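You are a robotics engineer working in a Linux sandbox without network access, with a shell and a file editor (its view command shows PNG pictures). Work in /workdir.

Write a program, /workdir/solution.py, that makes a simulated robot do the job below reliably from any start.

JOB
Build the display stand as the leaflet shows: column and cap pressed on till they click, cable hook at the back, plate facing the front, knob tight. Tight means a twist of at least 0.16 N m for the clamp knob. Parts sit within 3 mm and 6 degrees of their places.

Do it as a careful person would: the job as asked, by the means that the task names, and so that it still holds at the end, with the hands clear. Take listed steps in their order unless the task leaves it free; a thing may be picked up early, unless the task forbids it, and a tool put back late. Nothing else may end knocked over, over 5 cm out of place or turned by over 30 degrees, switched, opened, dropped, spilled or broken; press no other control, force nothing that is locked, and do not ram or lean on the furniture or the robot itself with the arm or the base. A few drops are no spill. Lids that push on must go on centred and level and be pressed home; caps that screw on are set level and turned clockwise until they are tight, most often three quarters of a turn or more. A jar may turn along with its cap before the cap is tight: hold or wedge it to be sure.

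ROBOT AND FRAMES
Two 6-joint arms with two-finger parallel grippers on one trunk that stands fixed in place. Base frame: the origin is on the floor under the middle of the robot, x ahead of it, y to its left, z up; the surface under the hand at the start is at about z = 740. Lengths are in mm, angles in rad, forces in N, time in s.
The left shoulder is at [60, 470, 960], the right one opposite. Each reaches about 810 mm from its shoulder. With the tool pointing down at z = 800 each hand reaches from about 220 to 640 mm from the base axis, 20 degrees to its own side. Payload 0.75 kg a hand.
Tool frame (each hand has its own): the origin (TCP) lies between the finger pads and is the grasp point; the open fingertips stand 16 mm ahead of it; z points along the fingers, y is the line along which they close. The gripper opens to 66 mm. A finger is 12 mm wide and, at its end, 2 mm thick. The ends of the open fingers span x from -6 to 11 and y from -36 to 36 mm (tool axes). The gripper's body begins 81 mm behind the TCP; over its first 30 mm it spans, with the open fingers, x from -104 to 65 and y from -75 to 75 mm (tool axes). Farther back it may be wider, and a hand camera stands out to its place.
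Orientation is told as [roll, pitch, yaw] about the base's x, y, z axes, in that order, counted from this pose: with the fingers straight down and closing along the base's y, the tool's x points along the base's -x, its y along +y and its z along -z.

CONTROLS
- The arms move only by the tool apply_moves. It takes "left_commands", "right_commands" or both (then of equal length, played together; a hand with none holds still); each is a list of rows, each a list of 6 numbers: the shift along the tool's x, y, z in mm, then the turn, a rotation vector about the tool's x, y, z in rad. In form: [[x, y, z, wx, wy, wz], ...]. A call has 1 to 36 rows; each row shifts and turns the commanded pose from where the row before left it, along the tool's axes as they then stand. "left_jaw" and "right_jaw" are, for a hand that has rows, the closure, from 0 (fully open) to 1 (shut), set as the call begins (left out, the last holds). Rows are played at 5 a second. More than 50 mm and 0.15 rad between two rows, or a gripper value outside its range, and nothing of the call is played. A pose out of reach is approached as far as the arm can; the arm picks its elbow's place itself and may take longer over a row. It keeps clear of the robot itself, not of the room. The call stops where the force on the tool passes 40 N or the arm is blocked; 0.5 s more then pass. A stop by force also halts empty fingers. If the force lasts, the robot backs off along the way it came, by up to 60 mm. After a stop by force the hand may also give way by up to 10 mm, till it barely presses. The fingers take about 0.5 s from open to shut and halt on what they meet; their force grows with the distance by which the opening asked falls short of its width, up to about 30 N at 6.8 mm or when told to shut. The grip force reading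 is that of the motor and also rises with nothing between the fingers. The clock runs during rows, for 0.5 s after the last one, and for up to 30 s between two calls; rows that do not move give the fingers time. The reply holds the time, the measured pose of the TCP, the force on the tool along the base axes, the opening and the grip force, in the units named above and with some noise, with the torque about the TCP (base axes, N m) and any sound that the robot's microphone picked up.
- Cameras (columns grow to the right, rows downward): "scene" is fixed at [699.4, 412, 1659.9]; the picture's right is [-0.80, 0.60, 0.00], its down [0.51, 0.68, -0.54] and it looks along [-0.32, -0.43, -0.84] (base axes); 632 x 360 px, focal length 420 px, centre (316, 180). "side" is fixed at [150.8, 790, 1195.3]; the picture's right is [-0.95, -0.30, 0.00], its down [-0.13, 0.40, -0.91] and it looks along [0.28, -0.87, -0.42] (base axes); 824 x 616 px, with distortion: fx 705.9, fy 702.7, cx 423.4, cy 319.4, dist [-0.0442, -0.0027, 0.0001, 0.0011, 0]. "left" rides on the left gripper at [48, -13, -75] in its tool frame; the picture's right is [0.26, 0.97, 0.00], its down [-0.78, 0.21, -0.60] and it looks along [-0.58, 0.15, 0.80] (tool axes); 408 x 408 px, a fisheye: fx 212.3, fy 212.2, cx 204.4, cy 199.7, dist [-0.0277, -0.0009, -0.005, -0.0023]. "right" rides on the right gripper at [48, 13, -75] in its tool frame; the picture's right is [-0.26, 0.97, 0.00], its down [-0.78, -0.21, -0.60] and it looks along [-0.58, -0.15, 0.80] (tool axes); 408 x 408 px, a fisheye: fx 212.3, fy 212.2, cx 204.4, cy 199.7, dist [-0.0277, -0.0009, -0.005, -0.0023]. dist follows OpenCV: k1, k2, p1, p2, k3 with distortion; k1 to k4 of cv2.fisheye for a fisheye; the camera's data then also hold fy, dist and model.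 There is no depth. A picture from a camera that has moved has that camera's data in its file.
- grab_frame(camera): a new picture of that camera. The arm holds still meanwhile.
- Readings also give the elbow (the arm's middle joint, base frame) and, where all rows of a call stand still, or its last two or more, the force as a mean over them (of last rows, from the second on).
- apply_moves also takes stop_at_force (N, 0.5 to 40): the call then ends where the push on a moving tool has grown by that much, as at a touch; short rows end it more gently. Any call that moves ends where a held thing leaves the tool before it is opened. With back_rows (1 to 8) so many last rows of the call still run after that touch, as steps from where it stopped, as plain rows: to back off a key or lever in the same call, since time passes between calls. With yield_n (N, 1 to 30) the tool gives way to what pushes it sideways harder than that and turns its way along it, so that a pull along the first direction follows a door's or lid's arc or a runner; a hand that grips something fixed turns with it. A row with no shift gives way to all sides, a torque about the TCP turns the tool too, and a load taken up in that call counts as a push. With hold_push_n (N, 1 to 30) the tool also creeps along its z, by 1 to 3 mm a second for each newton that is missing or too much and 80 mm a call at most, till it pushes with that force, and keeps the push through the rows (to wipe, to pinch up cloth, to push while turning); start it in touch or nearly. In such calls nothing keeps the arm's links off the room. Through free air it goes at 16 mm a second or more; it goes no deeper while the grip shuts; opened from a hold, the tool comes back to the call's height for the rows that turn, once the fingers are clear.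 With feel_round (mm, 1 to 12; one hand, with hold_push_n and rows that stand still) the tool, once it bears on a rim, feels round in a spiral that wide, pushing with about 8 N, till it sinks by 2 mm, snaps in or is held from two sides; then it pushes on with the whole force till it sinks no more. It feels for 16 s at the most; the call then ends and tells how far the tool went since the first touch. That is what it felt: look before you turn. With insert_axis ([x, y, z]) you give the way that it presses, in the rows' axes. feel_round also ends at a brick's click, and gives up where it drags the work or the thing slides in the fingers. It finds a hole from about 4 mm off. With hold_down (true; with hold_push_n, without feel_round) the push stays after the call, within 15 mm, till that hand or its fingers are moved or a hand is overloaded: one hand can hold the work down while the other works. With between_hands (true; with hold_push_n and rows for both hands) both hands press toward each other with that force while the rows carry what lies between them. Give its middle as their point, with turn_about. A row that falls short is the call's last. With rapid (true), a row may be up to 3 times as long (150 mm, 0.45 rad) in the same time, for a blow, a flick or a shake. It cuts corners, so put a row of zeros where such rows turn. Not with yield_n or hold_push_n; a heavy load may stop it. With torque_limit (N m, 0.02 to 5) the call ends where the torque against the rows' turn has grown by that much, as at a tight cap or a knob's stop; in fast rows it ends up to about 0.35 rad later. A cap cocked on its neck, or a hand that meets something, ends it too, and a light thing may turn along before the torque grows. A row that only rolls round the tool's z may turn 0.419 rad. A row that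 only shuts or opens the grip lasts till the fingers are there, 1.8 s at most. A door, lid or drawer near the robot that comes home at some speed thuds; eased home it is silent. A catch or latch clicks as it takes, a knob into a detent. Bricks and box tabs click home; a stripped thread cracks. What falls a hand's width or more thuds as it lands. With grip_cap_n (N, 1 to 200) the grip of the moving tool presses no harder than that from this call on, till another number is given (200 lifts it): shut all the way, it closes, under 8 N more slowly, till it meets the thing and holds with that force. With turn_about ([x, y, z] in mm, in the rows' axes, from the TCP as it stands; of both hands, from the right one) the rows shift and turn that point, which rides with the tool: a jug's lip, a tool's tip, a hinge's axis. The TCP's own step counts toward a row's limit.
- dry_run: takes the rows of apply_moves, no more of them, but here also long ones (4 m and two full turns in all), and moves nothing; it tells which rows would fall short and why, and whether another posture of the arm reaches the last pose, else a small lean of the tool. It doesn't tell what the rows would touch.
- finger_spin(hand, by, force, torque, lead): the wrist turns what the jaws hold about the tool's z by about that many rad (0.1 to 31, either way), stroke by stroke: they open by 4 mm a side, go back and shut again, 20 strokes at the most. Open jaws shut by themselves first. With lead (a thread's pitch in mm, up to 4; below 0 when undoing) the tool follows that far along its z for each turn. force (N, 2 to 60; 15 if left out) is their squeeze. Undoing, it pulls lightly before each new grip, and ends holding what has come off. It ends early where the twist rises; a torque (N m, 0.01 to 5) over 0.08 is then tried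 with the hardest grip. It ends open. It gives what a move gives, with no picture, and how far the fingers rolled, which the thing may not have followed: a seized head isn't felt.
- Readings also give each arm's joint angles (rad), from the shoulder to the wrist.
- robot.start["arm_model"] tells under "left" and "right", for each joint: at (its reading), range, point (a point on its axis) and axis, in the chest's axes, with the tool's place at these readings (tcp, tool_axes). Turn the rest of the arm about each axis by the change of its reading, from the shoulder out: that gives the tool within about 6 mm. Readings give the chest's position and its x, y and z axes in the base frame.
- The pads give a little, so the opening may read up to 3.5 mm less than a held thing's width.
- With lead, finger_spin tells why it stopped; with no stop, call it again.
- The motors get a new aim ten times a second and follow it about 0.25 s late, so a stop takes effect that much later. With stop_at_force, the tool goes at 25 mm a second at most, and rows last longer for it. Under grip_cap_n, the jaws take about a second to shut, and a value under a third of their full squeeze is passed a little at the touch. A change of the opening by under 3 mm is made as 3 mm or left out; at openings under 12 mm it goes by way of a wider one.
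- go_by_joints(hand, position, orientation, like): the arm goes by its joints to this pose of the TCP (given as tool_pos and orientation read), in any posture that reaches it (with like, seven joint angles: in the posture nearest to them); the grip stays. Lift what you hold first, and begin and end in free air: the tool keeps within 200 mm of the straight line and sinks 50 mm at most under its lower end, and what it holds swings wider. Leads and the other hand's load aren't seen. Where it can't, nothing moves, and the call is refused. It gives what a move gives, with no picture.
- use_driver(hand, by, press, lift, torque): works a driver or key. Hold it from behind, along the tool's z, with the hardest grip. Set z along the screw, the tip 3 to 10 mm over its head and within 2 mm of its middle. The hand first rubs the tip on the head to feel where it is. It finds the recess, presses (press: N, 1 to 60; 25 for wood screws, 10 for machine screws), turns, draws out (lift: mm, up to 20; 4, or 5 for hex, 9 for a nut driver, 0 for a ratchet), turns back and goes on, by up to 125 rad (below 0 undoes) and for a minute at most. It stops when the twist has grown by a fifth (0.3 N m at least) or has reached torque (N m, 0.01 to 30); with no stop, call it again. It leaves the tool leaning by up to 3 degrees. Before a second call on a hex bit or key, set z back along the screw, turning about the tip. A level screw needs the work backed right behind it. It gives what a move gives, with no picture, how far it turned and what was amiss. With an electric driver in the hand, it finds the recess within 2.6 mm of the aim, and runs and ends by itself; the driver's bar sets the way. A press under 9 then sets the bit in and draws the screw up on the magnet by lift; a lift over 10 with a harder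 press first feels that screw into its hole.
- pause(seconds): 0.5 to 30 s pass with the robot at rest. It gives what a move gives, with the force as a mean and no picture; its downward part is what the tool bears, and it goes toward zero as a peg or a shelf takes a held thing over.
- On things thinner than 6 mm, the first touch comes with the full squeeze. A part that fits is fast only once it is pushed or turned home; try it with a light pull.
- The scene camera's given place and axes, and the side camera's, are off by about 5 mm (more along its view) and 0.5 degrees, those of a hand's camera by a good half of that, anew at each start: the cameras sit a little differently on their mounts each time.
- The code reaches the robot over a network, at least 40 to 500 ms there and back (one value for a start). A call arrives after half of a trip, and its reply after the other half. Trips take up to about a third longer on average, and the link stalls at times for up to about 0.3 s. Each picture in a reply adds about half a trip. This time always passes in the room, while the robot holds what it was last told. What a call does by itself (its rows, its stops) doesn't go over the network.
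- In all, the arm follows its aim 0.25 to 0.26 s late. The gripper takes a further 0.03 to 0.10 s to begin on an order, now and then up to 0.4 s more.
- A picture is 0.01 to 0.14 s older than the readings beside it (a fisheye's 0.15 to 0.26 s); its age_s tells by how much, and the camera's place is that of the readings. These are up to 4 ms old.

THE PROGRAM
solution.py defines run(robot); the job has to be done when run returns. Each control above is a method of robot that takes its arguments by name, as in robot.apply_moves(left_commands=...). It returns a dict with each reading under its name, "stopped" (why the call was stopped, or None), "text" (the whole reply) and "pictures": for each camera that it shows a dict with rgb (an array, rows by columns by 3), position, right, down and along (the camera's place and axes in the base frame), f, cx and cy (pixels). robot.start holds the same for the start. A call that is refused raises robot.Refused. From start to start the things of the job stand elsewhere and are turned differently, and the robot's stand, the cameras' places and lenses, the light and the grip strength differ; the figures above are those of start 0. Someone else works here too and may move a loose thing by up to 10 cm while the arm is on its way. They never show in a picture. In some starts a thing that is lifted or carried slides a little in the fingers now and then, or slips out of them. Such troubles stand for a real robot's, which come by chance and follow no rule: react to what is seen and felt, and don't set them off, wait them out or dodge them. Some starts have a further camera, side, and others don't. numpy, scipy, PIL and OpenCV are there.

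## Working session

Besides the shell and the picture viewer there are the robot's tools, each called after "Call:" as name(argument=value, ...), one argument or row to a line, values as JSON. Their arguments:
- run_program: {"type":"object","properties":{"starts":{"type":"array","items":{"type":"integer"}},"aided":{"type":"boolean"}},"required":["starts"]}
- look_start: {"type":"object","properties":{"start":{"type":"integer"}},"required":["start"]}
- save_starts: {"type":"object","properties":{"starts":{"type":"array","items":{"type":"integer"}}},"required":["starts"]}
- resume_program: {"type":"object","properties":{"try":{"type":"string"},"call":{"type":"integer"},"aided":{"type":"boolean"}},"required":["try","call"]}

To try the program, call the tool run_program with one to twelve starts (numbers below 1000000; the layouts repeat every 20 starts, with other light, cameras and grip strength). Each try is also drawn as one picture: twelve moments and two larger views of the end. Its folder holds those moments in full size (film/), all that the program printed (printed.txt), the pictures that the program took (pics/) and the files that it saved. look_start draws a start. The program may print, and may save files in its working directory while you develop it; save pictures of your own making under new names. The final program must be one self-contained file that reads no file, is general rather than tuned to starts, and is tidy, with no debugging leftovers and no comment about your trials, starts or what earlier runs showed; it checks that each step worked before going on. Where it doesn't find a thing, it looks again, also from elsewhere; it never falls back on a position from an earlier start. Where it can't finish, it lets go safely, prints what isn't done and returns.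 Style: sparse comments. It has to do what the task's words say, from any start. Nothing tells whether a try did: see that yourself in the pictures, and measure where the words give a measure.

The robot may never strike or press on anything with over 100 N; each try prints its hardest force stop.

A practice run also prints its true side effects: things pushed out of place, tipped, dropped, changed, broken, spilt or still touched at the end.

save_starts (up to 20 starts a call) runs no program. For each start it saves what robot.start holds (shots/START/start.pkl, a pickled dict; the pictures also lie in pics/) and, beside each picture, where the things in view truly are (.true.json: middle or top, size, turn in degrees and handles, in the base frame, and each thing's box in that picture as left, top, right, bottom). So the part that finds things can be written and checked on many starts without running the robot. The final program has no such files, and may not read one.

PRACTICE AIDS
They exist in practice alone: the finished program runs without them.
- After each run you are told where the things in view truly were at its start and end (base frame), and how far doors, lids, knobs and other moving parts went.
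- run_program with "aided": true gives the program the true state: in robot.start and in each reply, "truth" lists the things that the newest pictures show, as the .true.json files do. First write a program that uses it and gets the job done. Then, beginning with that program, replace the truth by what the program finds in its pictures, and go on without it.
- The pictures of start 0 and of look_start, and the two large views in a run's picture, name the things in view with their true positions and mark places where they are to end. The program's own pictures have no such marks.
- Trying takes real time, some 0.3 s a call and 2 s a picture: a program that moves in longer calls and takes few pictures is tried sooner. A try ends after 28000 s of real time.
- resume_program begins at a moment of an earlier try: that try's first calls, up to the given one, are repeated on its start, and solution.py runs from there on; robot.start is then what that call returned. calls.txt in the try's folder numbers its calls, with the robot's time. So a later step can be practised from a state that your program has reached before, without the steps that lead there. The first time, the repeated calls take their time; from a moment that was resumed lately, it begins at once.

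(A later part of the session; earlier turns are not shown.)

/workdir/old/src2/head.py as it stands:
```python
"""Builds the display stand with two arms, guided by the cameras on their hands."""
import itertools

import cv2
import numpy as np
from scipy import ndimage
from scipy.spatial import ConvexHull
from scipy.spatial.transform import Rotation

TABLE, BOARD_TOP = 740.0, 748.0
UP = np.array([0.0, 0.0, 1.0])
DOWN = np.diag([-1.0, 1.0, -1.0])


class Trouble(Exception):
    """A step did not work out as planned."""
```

```bash
cd /workdir && ls && wc -l src/*.py
```

```text
D.json
build.py
colours.pkl
dev.py
exp
lay
ld.py
old
pics
runs
sets2.pkl
shots
show.py
solution.py
src
start0
t1.py
t10.py
t11.py
t12.py
t13.py
t14.py
t15.py
t2.py
t3.py
t4.py
t5.py
t6.py
t7.py
t8.py
t9.py
truth.py
undist.py
   163 src/arm.py
   206 src/belief.py
   365 src/find.py
   152 src/geo.py
    20 src/head.py
   300 src/job.py
    91 src/kin.py
   112 src/parts.py
   324 src/plan.py
   139 src/room.py
   179 src/shape.py
   105 src/view.py
   188 src/work.py
  2344 total
```

```bash
cd /workdir && cat src/job.py
```

```text
# The job

CLICKING = ("column", "cap")
PLAY = {"column": spread_of(0.2, 0.004), "arm": spread_of([0.5, 0.5, 0.5], 0.02), "plate": spread_of(0.7, 0.04)}
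PRESSES = (10, 15, 19, 22, 25, 28, 31, 34)
# The plate creeps along as the knob is turned, so it starts this far the other way
PLATE_LEAD = 0.17
PITCH, STROKE, KNOB_OPENING = 1.25, 2.4, 40.0
TIGHT = 0.34


def play_of(kind):
    return PLAY.get(kind, spread_of(0.6, 0.02))


class Job(Worker):
    def __init__(self, robot):
        super().__init__(robot)
        self.steps, self.done = make_steps(), 0

    def run(self):
        try:
            self.persist(self.survey, 2)
            self.persist(self.draw_near, 10)
            for step in self.steps:
                self.persist(functools.partial(self.advance, step), 18)
                print(f"The {step.kind} is on.")
                self.done += 1
        except (Trouble, self.robot.Refused) as trouble:
            print(f"Giving up: {trouble}. Not done: {', '.join(step.kind for step in self.steps[self.done:])}.")
        self.clear_hands()

    def clear_hands(self):
        for arm in self.arms:
            try:
                self.recover(None)
                if arm.held:
                    spot = self.planner.choose_spot(self.step_of(arm.held), arm)[1]
                    self.let_go(arm) if spot is None else self.put(arm, spot)
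                self.park(arm)
            except (Trouble, self.robot.Refused) as trouble:
                print(f"The {arm.name} hand may not be clear: {trouble}.")

    def part(self, kind):
        return self.scene.parts(kind)[0]

    def step_of(self, part):
        return next(step for step in self.steps if step.kind == part.kind and not step.part)

    def holder(self):
        return next((arm for arm in self.arms if arm.held), None)

    def survey(self):
        self.park(self.arms[0])
        self.search(SEARCH_ORDER, usual_rests)
        if not self.scene.parts("foot"):
            raise Trouble("the foot was not found")
        self.scene.furnish()
        return True

    def draw_near(self):
        """Slides the foot to where both hands can work on it, after clearing its way."""
        foot = self.part("foot")
        plan = self.planner.choose_drag(foot, self.steps)
        if not plan:
            return True
        arm, tool, path, blockers, whole_way = plan
        keep_clear = [(foot.shape, T) for T in whole_way[::-3]]
        for part in [holder.held for holder in self.arms if holder.held] + blockers:
            if not part.parent:
                hand, grip, width = self.planner.choose_pick(self.step_of(part), part, keep_clear)
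                self.pick(hand, part, grip, width)
            self.set_down(part.parent, self.planner.choose_spot(self.step_of(part), part.parent, keep_clear)[1])
        self.drag(arm, foot, tool, path)
        return False

    def set_down(self, arm, spot):
        if spot is None:
            raise Trouble(f"there is no room to put the {arm.held.kind} down")
        self.put(arm, spot)

    def advance(self, step):
        """Takes a step one stage further. Returns whether it is complete."""
        arm = self.holder()
        if step.part:
            return self.secure(step)
        if not arm:
            self.fetch(step)
            return False
        cost, seat, low = self.planner.choose_seat(step, arm)
        if cost > step.detour() + 0.5:
            other, spot = self.planner.choose_spot(step, arm)
            if other + step.detour() <= cost:
                step.regrasps += 1
                self.set_down(arm, spot)
                return False
        self.install(step, arm, seat, low)
        return False

    def loose_parts(self, kind):
        return [part for part in self.scene.parts(kind) if not part.parent]

    def fetch(self, step):
        if not self.loose_parts(step.kind):
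            self.search([[step.kind]], all_rests)
        if not self.loose_parts(step.kind):
            raise Trouble(f"the {step.kind} was not found")
        part = self.loose_parts(step.kind)[0]
        arm, tool, width = self.planner.choose_pick(step, part)
        self.pick(arm, part, tool, width)

    def install(self, step, arm, seat, low):
        part, base = arm.held, self.part(step.base)
        lead = pose(R=rz(PLATE_LEAD * (step.kind == "plate")))
        arm.heard = ""
        self.thread(arm, base, seat @ lead, step.entry)
        G, origin = base.where() @ seat @ lead @ inv(part.T), part.T[:3, 3]
        step.part, step.rest, part.parent, arm.held = part, step.seat @ lead, base, None
        part.become(step.rest, play_of(step.kind))
        if step.kind != "knob":
            arm.straight(raised(G, low), learn=False)
        if step.kind in CLICKING:
            step.fast = self.press(arm, G, origin)
        self.let_go(arm)

    def thread(self, arm, base, seat, entry):
        """Gets the part in the hand onto the tip of its post."""
        part = arm.held

        def goal(height):
            return raised(base.where() @ seat, height) @ inv(part.T)

        def offset():
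            return (inv(base.where() @ seat) @ part.where())[:3, 3]

        def entered():
            if offset()[2] < entry - 3.5:
                self.look(arm, part)
            return offset()[2] < entry - 3.5 and norm(offset()[:2]) < 4

        self.go(arm, arm.solve(goal(entry + HOVER)))
        for attempt in range(4):
            for _ in range(3):
                base.loosen(play_of(base.kind) / 2)
                self.look(arm, part, base.root())
                near = norm(offset()[:2]) < 4
                if arm.settle(goal(entry + 5), 1.3, part.T[:3, 3]) < 3 and near:
                    break
            else:
                raise Trouble(f"the {part.kind} cannot be brought over its place")
            arm.straight(goal(max(entry - 8, 0)), 4, learn=False)
            if entered():
                return
            arm.feel_for_hole()
            if entered():
                return
            arm.straight(goal(entry + 10), learn=False)
        raise Trouble(f"the {part.kind} does not go onto its place")

    def press(self, arm, G, point):
        """Pushes down ever harder, till a click is heard."""
        for force in PRESSES:
            if "snap" in arm.heard or arm.exert(G, [-force * UP] * 2, point):
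                break
        arm.relax()
        return "snap" in arm.heard

    def inspect(self, step):
        """Looks at a part on its post. Returns how high it is over its seat, or None if it is not seen."""
        part, scene = step.part, self.scene
        arm, q = self.planner.choose_view(part)
        self.go(arm, q, OPEN)
        part.parent.loosen(play_of(step.base))
        view = self.shoot(arm)
        self.belief.absorb([scene.sight(view, t) for t in scene.things if t is not part])
        turns = np.arange(-0.5, 0.51, 0.05) if step.kind == "plate" else [0.0]
        poses = [step.rest @ pose(height * UP, rz(turn) @ ry(0.05 * (step.kind == "plate")))
                 for height in np.arange(0, step.entry + 1, 1.5) for turn in turns]
        seen = scene.choose_fit(view, part, poses, play_of(step.kind) + spread_of([0, 0, 0.7], 0))
        view.node.forget()
        return part.T[2, 3] - step.seat[2, 3] if seen else None

    def secure(self, step):
        """Checks a part on its post and works on what is amiss. Returns whether all is well."""
        part, height = step.part, self.inspect(step)
        if step.kind == "knob":
            return self.clamp(step, height)
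        if step.kind in CLICKING and not step.fast:
            self.press_with_tips(step)
        elif height is not None and height > 2.5:
            self.push_home(step)
        else:
            return True
        return False

    def press_with_tips(self, step):
        point = [14.6, 0, COLUMN_LENGTH] if step.kind == "column" else [0, 0, 18]
        tools = [turn @ aim(point, 0, slant) @ pose(-TIP) for turn in turns_of(step.kind) for slant in np.arange(0, 0.9, 0.1)]
        arm, tool, _ = self.planner.choose_touch(step.part, tools, 0)
        arm.heard = ""
        self.reach(arm, step.part, tool, 0)
        step.fast = self.press(arm, step.part.where() @ tool, TIP)
        self.scene.withdraw(arm)

    def push_home(self, step):
        """Takes hold of a part that is stuck on its post, and leads it down."""
        part, grasps = step.part, all_grasps(step.kind)
        fit, low = step.fit(grasps)
        usable = np.isfinite(fit) & (grasps.width == grasps.width[0])
        arm, tool, width = self.planner.choose_touch(part, grasps.tool[usable], grasps.width[0])
        self.grasp(arm, part, tool, width)
        lowest = low[norm(difference(tool, grasps.tool)).argmin()]
        height = min(lowest, part.T[2, 3] - step.seat[2, 3])
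        arm.straight(raised(part.parent.where() @ step.rest, height - 3) @ tool, learn=False)
        part.become(step.rest, play_of(step.kind))
        self.let_go(arm)

    # The knob

    def clamp(self, step, height):
        plate = self.part("plate")
        if not step.fast:
            self.tighten(step, 8.0 if height is None else height)
            return False
        self.inspect(self.steps[7])
        askew = wrap(heading(plate.where()) - heading(self.part("foot").T))
        if abs(askew) < 0.055:
            return True
        self.slacken(step)
        self.swivel(plate, 0.03 - askew)
        return False

    def at_knob(self, arm, height, roll):
        """The joint readings that put the hand's roll axis on the stud, with the pads round the knob."""
        middle = apply(self.part("arm").where() @ self.steps[-1].seat, (HOLDS["knob"][0][0][2] + height + PAD[2]) * UP)
        return np.r_[arm.solve(aim(middle) @ arm.flange.T @ arm.drift.T)[:5], roll]

    def come_to_knob(self, height, roll):
        arm = min(self.arms, key=lambda a: strain(self.at_knob(a, 0, 0), True) + strain(self.at_knob(a, 50, 0), True))
        self.go(arm, self.at_knob(arm, height + 50, roll), KNOB_OPENING + 4)
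        for above in (20, 0):
            self.part("arm").loosen(play_of("arm") / 2)
            self.look(arm, self.part("foot"))
            arm.straight(arm.links(self.at_knob(arm, height + above, roll))[1], 5)
        return arm

    def hold_knob(self, arm, height, roll):
        arm.settle(arm.links(self.at_knob(arm, height, roll))[1], 1.5, PAD * UP)
        arm.grip(0)
        if not 26 < arm.width < 34:
            raise Trouble("the fingers did not shut on the knob")

    def roll(self, arm, height, roll, **options):
        goal = self.at_knob(arm, height, roll)
        start = np.r_[goal[:5], arm.q[5]]
        return arm.follow(np.linspace(start, goal, int(abs(roll - start[5]) / 0.11) + 2)[1:], learn=False, **options)

    def tighten(self, step, height):
        arm = self.come_to_knob(height, -STROKE)
        for _ in range(13):
            self.hold_knob(arm, height, -STROKE)
            lower = max(height - PITCH * STROKE / np.pi, 0)
            if self.roll(arm, lower, STROKE - 0.3, torque_limit=0.25) and self.twist_home(arm):
                step.fast = True
                break
            arm.grip(KNOB_OPENING)
            height = lower
            self.roll(arm, height, -STROKE)
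        step.part.become(raised(step.rest, height * (not step.fast)), play_of("knob"))
        self.let_go(arm)

    def twist_home(self, arm):
        """Turns on in small steps till the twist tells that the knob is tight."""
        q = arm.q
        for turn in np.arange(0.05, 0.45, 0.04):
            arm.play(forward(arm.name, q + arm.bias + [0, 0, 0, 0, 0, turn])[None])
            if arm.twist > TIGHT:
                return True
        return False

    def slacken(self, step):
        arm = self.come_to_knob(0, 1.0)
        self.hold_knob(arm, 0, 1.0)
        step.fast = False
        self.roll(arm, 0.3, -1.0)
        self.let_go(arm)

    def swivel(self, plate, angle):
        """Turns the plate on the stud by the top edge of its blade."""
        tools = [aim([46.6, 0, 52], yaw, slant) @ pose(-PAD) for yaw in (np.pi / 2, -np.pi / 2) for slant in np.arange(-0.4, 0.7, 0.1)]
        arm, tool, width = self.planner.choose_touch(plate, tools, 3.2)
        self.grasp(arm, plate, tool, width)
        plate.become(plate.guess() @ pose(R=rz(angle)), play_of("plate"))
        arm.straight(plate.where() @ tool, 2, learn=False)
        arm.settle(plate.where() @ tool, 1.0)
        self.let_go(arm)


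def run(robot):
    Job(robot).run()
```

```bash
cd /workdir && cat src/work.py
```

```text
# Looking at things and handling them

PARK = (290, 340, 1020, 0, 0)
LOOKOUTS = np.array([(420, 40, 1010, 0.7, 0.15), (360, 110, 1010, 0.5, -0.2), (530, 180, 1010, 0, 0.2),
                     (530, 330, 1010, -0.6, -0.2), (380, 280, 1010, 0.9, -0.1), PARK])
# Parts that are easy to tell come first
SEARCH_ORDER = (["foot"], ["arm", "plate", "knob", "clip", "boot", "cap"], ["washer", "spacer", "spacer", "column"])


class Missing(Trouble):
    def __init__(self, thing):
        super().__init__(f"the {thing.kind} is not where it was")
        self.thing = thing


def posture(arm, x, outward, z, yaw, slant):
    side = SIDE[arm.name]
    return inverse(arm.name, aim([x, -side * outward, z], side * yaw, slant))


class Worker:
    def __init__(self, robot):
        self.robot, self.belief = robot, Belief()
        self.scene = Scene(self.belief)
        self.arms = [Arm(robot, self.belief, name) for name in SIDE]
        self.planner = Planner(self.scene, self.arms)
        for arm, partner in itertools.permutations(self.arms):
            arm.partner = partner
            view = View(robot.start["pictures"][arm.name], arm.mount, pose(), arm.width)
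            self.belief.update([Sight(view, finger_edges(arm.width), lambda: Guess(pose()))], WIDE)

    def park(self, arm):
        if norm(arm.q - posture(arm, *PARK)) > 0.1:
            self.scene.travel(arm, posture(arm, *PARK))

    def go(self, arm, q, opening=None):
        self.park(arm.partner)
        self.scene.travel(arm, q, opening)

    def shoot(self, arm):
        view = arm.picture()
        view.screens = bodies(arm.partner)
        return view

    def look(self, arm, *doubtful):
        """Fits the estimates to a new picture. The doubtful things may have shifted, and have to be seen."""
        scene, view = self.scene, self.shoot(arm)
        self.belief.absorb([scene.sight(view, t) for t in scene.things if t.root() not in doubtful])
        unseen = [thing for thing in doubtful if scene.refit(view, thing) < 0.38]
        view.node.forget()
        if unseen:
            raise Missing(unseen[0])

    def search(self, groups, rests):
        """Looks over the table, and then again from elsewhere, till a part of each listed kind is found."""
        scene, views = self.scene, []
        try:
            for lap in range(2):
                for arm, lookout in itertools.product(self.arms, LOOKOUTS):
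                    q = posture(arm, *lookout + lap * scene.random.uniform(-1, 1, 5) * [50, 50, 30, 0.5, 0.15])
                    if np.isfinite(strain(q)) and scene.gap(arm, q[None], hand_cloud(OPEN, arm.held), scene.obstacles()) > 20:
                        self.go(arm, q, None if arm.held else OPEN)
                        views.append(self.shoot(arm))
                        if not scene.anchor(views[-1]):
                            views.pop().node.forget()
                for on_foot in (False, True) if views else ():
                    groups = [scene.find(kinds, views, rests, on_foot) for kinds in groups if kinds]
                    if not any(groups):
                        return
                    rests = all_rests
        finally:
            for view in views:
                view.node.forget()

    def reach(self, arm, part, tool, width):
        """Brings the fingers to a pose in a part's frame, checking on the way that the part is still there."""
        planned = part.where() @ tool
        self.go(arm, arm.solve(backed(planned, APPROACH)), min(width + SLACK, OPEN) if width else 0)
        self.look(arm, part.root())
        if norm(difference(planned, part.where() @ tool) * spread_of(1, 50)) > 15:
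            raise Trouble(f"the {part.kind} has shifted")
        arm.straight(backed(part.where() @ tool, 22), 12)
        self.look(arm, part.root())
        arm.settle(backed(part.where() @ tool, 22), 2.5)
        arm.straight(part.where() @ tool, 6)

    def grasp(self, arm, part, tool, width):
        self.reach(arm, part, tool, width)
        if arm.settle(part.where() @ tool, 1.8) > 4.5:
            raise Trouble(f"the fingers did not get round the {part.kind}")
        arm.grip(0)
        if not width - 5 < arm.width < width + 4:
            raise Trouble(f"the fingers did not shut on the {part.kind}")

    def pick(self, arm, part, tool, width):
        self.grasp(arm, part, tool, width)
        part.hand_to(arm, np.zeros(6))
        part.loosen(spread_of(1.2, 0.03), tool @ pose(PAD))
        arm.held, arm.held_width = part, arm.width
        centred = spread_of([99, 0.4, 99], [0.02, 9, 0.02 if TURNS[part.kind] < 12 else 9])
        self.belief.update([Tie(lambda: part.guess() @ tool @ pose(PAD), pose(PAD), centred)], (1, 1))
        arm.straight(raised(arm.where(), LIFT), 8)
        self.look(arm, part)

    def put(self, arm, spot):
        part = arm.held
        self.go(arm, arm.solve(raised(spot, LIFT) @ inv(part.T)))
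        self.look(arm, part)
        arm.straight(raised(spot, 6) @ inv(part.T))
        arm.settle(raised(spot, 6) @ inv(part.T), 3)
        arm.straight(raised(spot, -1.5) @ inv(part.T), 2, learn=False)
        part.hand_to(None, spread_of(1, 0.02))
        self.scene.level(part)
        self.let_go(arm)

    def let_go(self, arm):
        arm.held = None
        arm.relax()
        arm.grip(min(arm.width + SLACK + 2, OPEN))
        self.scene.withdraw(arm)

    def drag(self, arm, foot, tool, path):
        """Slides the foot by its stub."""
        self.grasp(arm, foot, tool, HOLDS["foot"][0][1])
        path = foot.T @ inv(path[0]) @ path
        poses, force = np.concatenate([line(a, b, 3) for a, b in zip(path @ tool, path[1:] @ tool)]), 4.0
        for _ in range(30):
            here = arm.where()[:3, 3]
            k = norm(poses[:, :3, 3] - here).argmin()
            G = poses[min(k + 5, len(poses) - 1)]
            if k >= len(poses) - 2 or force > 30 or arm.exert(G, [force * unit((G[:3, 3] - here) * [1, 1, 0])] * 2, PAD):
                break
            force += 0.25 * np.clip(norm(G[:3, 3] - here) - norm(arm.where()[:3, 3] - here) - 2, -8, 12)
        arm.relax()
        T = arm.where() @ inv(tool)
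        foot.become(pose(lift(T[:2, 3], BOARD_TOP), rz(heading(T))), spread_of([3, 3, 0.3], [0.003, 0.003, 0.08]))
        self.scene.board.loosen(spread_of([1.5, 1.5, 0], [0, 0, 0.005]))
        self.let_go(arm)
        self.look(arm, foot)

    def recover(self, trouble):
        """Frees the hands after a trouble, and forgets what has turned out wrong."""
        for arm in self.arms:
            if arm.held:
                arm.play([arm.command] * 3, check=False)
            if arm.lost_hold():
                self.scene.lose(arm.held)
                arm.held = None
            if self.scene.gap(arm, arm.q[None], hand_cloud(arm.width, arm.held), self.scene.obstacles()) < 12:
                self.scene.withdraw(arm) if arm.held else self.let_go(arm)
        if isinstance(trouble, Missing) and not trouble.thing.parent:
            self.find_again(trouble.thing)

    def find_again(self, thing):
        """Searches for a thing that has been moved; what is on it goes with it."""
        scene = self.scene
        if not any(arm.held for arm in self.arms):
            arm, q = self.planner.choose_view(thing)
            self.go(arm, q, OPEN)
            with contextlib.suppress(Missing):
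                return self.look(arm, thing)
        family = [t for t in scene.things if t.root() is thing]
        scene.things = [t for t in scene.things if t not in family]
        known = scene.parts(thing.kind)
        try:
            self.search([[thing.kind]], all_rests)
        finally:
            for found in [t for t in scene.parts(thing.kind) if t not in known]:
                thing.become(found.guess(), np.zeros(6))
                scene.lose(found)
            scene.things += family

    def persist(self, advance, tries):
        """Works on, recovering from each trouble, till advance reports that it is through."""
        last = None
        for _ in range(tries):
            try:
                if last:
                    trouble, last = last, None
                    self.recover(trouble)
                if advance():
                    return
            except Trouble as trouble:
                print(f"Trouble: {trouble}.")
                last = trouble
        raise last or Trouble("it did not work after many tries")
```

```bash
cd /workdir && cat src/head.py src/geo.py src/parts.py
```

```text
"""Builds the display stand with two arms, guided by the cameras on their hands."""
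import contextlib
import functools
import itertools

import cv2
import numpy as np
from scipy import ndimage
from scipy.spatial import ConvexHull
from scipy.spatial.transform import Rotation

TABLE, BOARD_TOP = 740.0, 748.0
UP = np.array([0.0, 0.0, 1.0])
DOWN = np.diag([-1.0, 1.0, -1.0])


class Trouble(Exception):
    """A step did not work out as planned."""


# Geometry

def unit(v):
    v = np.asarray(v, float)
    return v / (np.linalg.norm(v, axis=-1, keepdims=True) + 1e-12)


def norm(v):
    return np.linalg.norm(v, axis=-1)


def dot(a, b):
    return np.einsum("...i,...i->...", a, b)


def wrap(a, period=2 * np.pi):
    return (a + period / 2) % period - period / 2


def about(axis, angle):
    i, j = (axis + 1) % 3, (axis + 2) % 3
    R = np.zeros(np.shape(angle) + (3, 3))
    R[..., axis, axis] = 1
    R[..., i, i] = R[..., j, j] = np.cos(angle)
    R[..., j, i], R[..., i, j] = np.sin(angle), -np.sin(angle)
    return R


def rx(angle):
    return about(0, angle)


def ry(angle):
    return about(1, angle)


def rz(angle):
    return about(2, angle)


def rotvec(w):
    return Rotation.from_rotvec(np.array(w, float)).as_matrix()


def pose(p=(0, 0, 0), R=np.eye(3)):
    T = np.zeros(np.broadcast_shapes(np.shape(p)[:-1], R.shape[:-2]) + (4, 4))
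    T[..., :3, :3], T[..., :3, 3], T[..., 3, 3] = R, p, 1
    return T


def inv(T):
    R = np.swapaxes(T[..., :3, :3], -1, -2)
    return pose(-(R @ T[..., :3, 3:])[..., 0], R)


def apply(T, P):
    shift = T[..., :3, 3] if np.ndim(P) == 1 else T[..., None, :3, 3]
    return np.asarray(P, float) @ np.swapaxes(T[..., :3, :3], -1, -2) + shift


def difference(A, B):
    D = inv(A) @ B
    return np.concatenate([D[..., :3, 3], Rotation.from_matrix(D[..., :3, :3]).as_rotvec()], -1)


def moved(T, d):
    return T @ pose(d[..., :3], rotvec(d[..., 3:]))


def raised(T, height):
    return pose(np.multiply.outer(height, UP)) @ T


def backed(T, distance):
    return T @ pose(np.multiply.outer(distance, -UP))


def adjoint(T):
    R = T[:3, :3]
    return np.block([[R, np.cross(T[:3, 3], R.T).T], [np.zeros((3, 3)), R]])


def heading(T):
    return np.arctan2(T[..., 1, 0], T[..., 0, 0])


def lean(T):
    return np.arccos(np.clip(T[..., 2, 2], -1, 1))


def aim(p, yaw=0.0, tilt=0.0):
    """A tool pose whose fingers point down, and by the tilt toward the yaw."""
    return pose(p, rz(yaw) @ ry(-np.asarray(tilt)) @ DOWN)


def line(A, B, step=8.0, turn=0.06):
    d = difference(A, B)
    count = int(max(norm(d[:3]) / step, norm(d[3:]) / turn)) + 1
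    return moved(A, np.linspace(0, 1, count + 1)[1:, None] * d)


# Arm kinematics

UPPER, FORE, HAND, ELBOW_OFFSET = 305.9, 300.0, 199.7, 0.197
WRIST_TO_TOOL = np.array([[0.0, 0, 1], [0, 1, 0], [-1, 0, 0]])
SIDE = {"left": -1.0, "right": 1.0}
LOWEST = np.array([-2.9, -1.7, ELBOW_OFFSET + 0.3, -2.9, -1.7, -2.93])
HIGHEST = np.array([2.9, 1.17, 2.85, 2.9, 2.1, 2.93])


def shoulder(hand):
    return np.array([60.0, -470.0 * SIDE[hand], 960.0])


def links(hand, q):
    """The poses of the forearm, at the elbow, and of the tool."""
    s = SIDE[hand]
    plane = rz(s * q[..., 0])
    elbow = shoulder(hand) + (plane @ ry(q[..., 1] + ELBOW_OFFSET))[..., 2] * UPPER
    fore = plane @ ry(q[..., 1] + q[..., 2] - np.pi / 2)
    R = fore @ rx(s * q[..., 3]) @ ry(q[..., 4]) @ rx(s * q[..., 5]) @ WRIST_TO_TOOL
    return pose(elbow, fore), pose(elbow + fore[..., 0] * FORE + R[..., 2] * HAND, R)


def forward(hand, q):
    return links(hand, q)[1]


def inverse(hand, T, near=None):
    """Joint angles for tool poses; out of reach, the elbow comes out straight."""
    s = SIDE[hand]
    w = T[..., :3, 3] - T[..., :3, 2] * HAND - shoulder(hand)
    d = norm(w).clip(20, UPPER + FORE - 1e-6)
    azimuth = np.arctan2(w[..., 1], w[..., 0])
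    bend = np.pi - np.arccos((UPPER ** 2 + FORE ** 2 - d * d) / (2 * UPPER * FORE))
    rise = np.arcsin(unit(w)[..., 2]) + np.arccos((UPPER ** 2 + d * d - FORE ** 2) / (2 * UPPER * d))
    M = np.swapaxes(rz(azimuth) @ ry(bend - rise), -1, -2) @ T[..., :3, :3] @ WRIST_TO_TOOL.T
    q = np.stack([s * azimuth, np.pi / 2 - ELBOW_OFFSET - rise, bend + ELBOW_OFFSET,
                  s * np.arctan2(M[..., 1, 0], -M[..., 2, 0]), np.arccos(np.clip(M[..., 0, 0], -1, 1)),
                  s * np.arctan2(M[..., 0, 1], M[..., 0, 2])], -1)
    flip = np.abs(q[..., 3]) > 2.2 if near is None else np.abs(q[..., 3] - near[..., 3]) > np.pi / 2
    return np.where(flip[..., None], wrap(q * [1, 1, 1, 1, -1, 1] + [0, 0, 0, np.pi, 0, np.pi]), q)


def strain(q, lenient=False):
    """A cost that grows toward a stretched arm or a straight wrist, and is infinite beyond the joints' range."""
    cost = 8 * np.clip(0.8 - q[..., 2], 0, None) ** 2 + 25 * np.clip(0.45 - np.abs(q[..., 4]), 0, None) ** 2
    cost = cost + 0.03 * (q[..., 3] ** 2 + q[..., 5] ** 2) + 0.3 * (q[..., 4] < 0)
    margin = lenient * np.array([0, 0, 0.17, 0, 0, 0.08])
    return np.where(((q > LOWEST - margin) & (q < HIGHEST + margin)).all(-1), cost, np.inf)


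# The parts, in mm: each has its origin at the bottom of its bore or stub, and x toward the stand's front

FOOT_TOP, STUB_TOP, COLUMN_LENGTH, STUD_X, STUD_TOP = 14.0, 56.0, 200.0, 70.0, 79.0
# In how many turns about its upright axis a part looks the same
TURNS = {"foot": 1, "column": 4, "boot": 4, "clip": 1, "spacer": 4, "arm": 1, "washer": 12, "plate": 1, "cap": 4,
         "knob": 12}
REVERSIBLE = ("spacer", "washer")


def disc(r):
    return square(2 * r, r), r


def sleeve(width, height, r=4.5, taper=0.0):
    s = Shape()
    s.prism(square(width, r), r, 0, height, taper=taper, bore=(square(37.5, 0.5), 0.5))
    return s


def make_shapes():
    s = {name: Shape() for name in ("column", "washer", "plate", "cap", "knob")}
    s["board"] = Shape(3.0)
    s["board"].prism(rect(-150.2, 150.2, -320.4, 320.4, 13), 13, -8, 0, fillet=1.0, rims=(0.3, 1), sides=0)
    s["foot"] = Shape(2.0)
    s["foot"].prism(np.array([[119.5, -78.3], [119.5, 78.3], [-9.4, 49.4], [-9.4, -49.4]]), 25.5, 0, FOOT_TOP,
                    fillet=3.0, rims=(0.4, 1))
    s["foot"].prism(square(28.7, 0.3), 0.3, FOOT_TOP, 48.2, fillet=0.1, rims=(0.5, 0))
    s["foot"].prism(square(28.7, 0.3), 0.3, 48.2, STUB_TOP, taper=1.75, fillet=0.1, rims=(0, 1))
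    bore = square(29.3, 0.5), 0.5
    s["column"].prism(square(36, 4), 4, 0, COLUMN_LENGTH, fillet=0.3, bore=bore)
    s["column"].rim(square(36, 4), 4, 12, 1, 0, 0, 1, painted=True)
    s["boot"] = sleeve(56.4, 19.8, taper=5.0)
    s["clip"] = sleeve(47, 14)
    s["clip"].wire(lift([[-23.5, -12], [-42, -12], [-47.4, -6.4], [-47.4, 6.4], [-42, 12], [-32, 12]], 7), 2.8)
    s["spacer"] = sleeve(45, 35, 4.2)
    s["arm"] = sleeve(49, 34.2)
    s["arm"].prism(rect(22, STUD_X, -13, 13, 0.1), 0.1, 0, 34.2, sides=0)
    s["arm"].prism(square(26, 13) + [STUD_X, 0], 13, 0, 34.2)
    s["arm"].prism(square(7.2, 3.6) + [STUD_X, 0], 3.6, 34.2, STUD_TOP, rims=(0, 1))
    s["washer"].prism(*disc(12.9), 0, 5, bore=disc(4.3))
    s["plate"].prism(*disc(12.9), 0, 26.2, bore=disc(4.1))
    s["plate"].prism(rect(7, 46, -7, 7, 0.5), 0.5, 0, 26.2, sides=0)
    s["plate"].prism(square(92, 9), 9, 45, 48.2, frame=pose([0, 0, 13.2], ry(np.pi / 2)), fillet=0.5)
    s["cap"].prism(square(27, 1), 1, 0, 6, rims=(0.5, 0))
    s["cap"].prism(square(37, 3.7), 3.7, 6, 18, fillet=2.0)
    s["knob"].prism(*disc(15.7), 5, 17, bore=disc(3.9))
    s["knob"].prism(*disc(9), 0, 5, bore=disc(3.9), rims=(0.3, 0), sides=0)
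    return {name: shape.done() for name, shape in s.items()}


def make_finger():
    """One finger, with y counted from its gripping face."""
    s = Shape()
    s.solid([[7.6, 0, 16], [-1.1, 0, 15.4], [7.6, 1.5, 16], [-1.1, 1.5, 15.4], [10.1, 3.95, 12], [-25.1, 6.9, -52],
             [19.5, 6, -40], [19.5, 26, -40], [-22, 7.5, -60], [-22, 26, -60], [20, 8, -60], [20, 26, -60]])
    s.solid([[x, y, z] for y in (7.5, 26.5) for x, z in ((19, -40), (26, -46), (29.5, -52), (28, -58), (19, -62))])
    s.box(-18, 21, 8, 26.5, -81, -60)
    return s.done()


def make_gripper():
    s = Shape()
    for box in ((-22, 24, -75, 75, -100, -78), (36, 66, -28, 28, -98, -70),
                (-104, -58, -22, 22, -135, -92), (-60, -20, -15, 15, -135, -105),
                (-25, 30, -30, 30, -160, -100), (-25, 25, -25, 25, -220, -160)):
        s.box(*box)
    return s.done()


def finger_edges(width):
    s = Shape(1.0)
    s.corners = [FINGER.points]
    for side in (1, -1):
        for a, b, n1, n2, weight in (([7.6, 0.05, 16], [-1.1, 0, 15.4], [0, -1, 0], [0, 0, 1], 2),
                                     ([-1.75, 0.37, 12], [-25.1, 6.9, -52], [0, -1, 0.1], [-1, 0, 0.3], 1),
                                     ([10.1, 3.95, 12], [17.5, 20.1, -25], [1, 0, 0.2], [0, 1, 0.3], 1)):
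            flip, shift = np.array([1, side, 1]), np.array([0, width / 2, 0])
            s.edge((a + shift) * flip, (b + shift) * flip, n1 * flip, n2 * flip, weight=weight)
    return s.done()


def block(*box):
    s = Shape()
    s.box(*box)
    return s.done()


def inner_middle(shape):
    points = shape.centre + shape.half * np.random.default_rng(0).uniform(-1, 1, (20000, 3))
    return points[shape.distance(points) < 0].mean(0)


def ways_to_lie(kind):
    """The poses in which a part can lie on level ground, with its middle over the origin; the upright one first."""
    planes, middle = planes_of(SHAPES[kind].points), MIDDLES[kind]
    found = {}
    for plane in planes[np.argsort(planes[:, 2])]:
        down, height = plane[:3], -plane @ np.r_[middle, 1]
        R = Rotation.align_vectors([-UP], [down])[0].as_matrix()
        around = middle + (rz(np.arange(8) * np.pi / 4) @ [2, 0, -height]) @ R
        if (around @ planes[:, :3].T + planes[:, 3]).max() < 0.02:
            key = tuple(down.round(1) + 0.0) if TURNS[kind] == 1 else round(down[2], 1)
            found.setdefault(key, pose(height * UP, R) @ pose(-middle))
    return [T for T in found.values() if T[2, 2] > -0.9 or kind not in REVERSIBLE]


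SHAPES = make_shapes()
MIDDLES = {kind: inner_middle(shape) for kind, shape in SHAPES.items()}
RESTS = {kind: ways_to_lie(kind) for kind in TURNS}
FINGER, GRIPPER = make_finger(), make_gripper()
```

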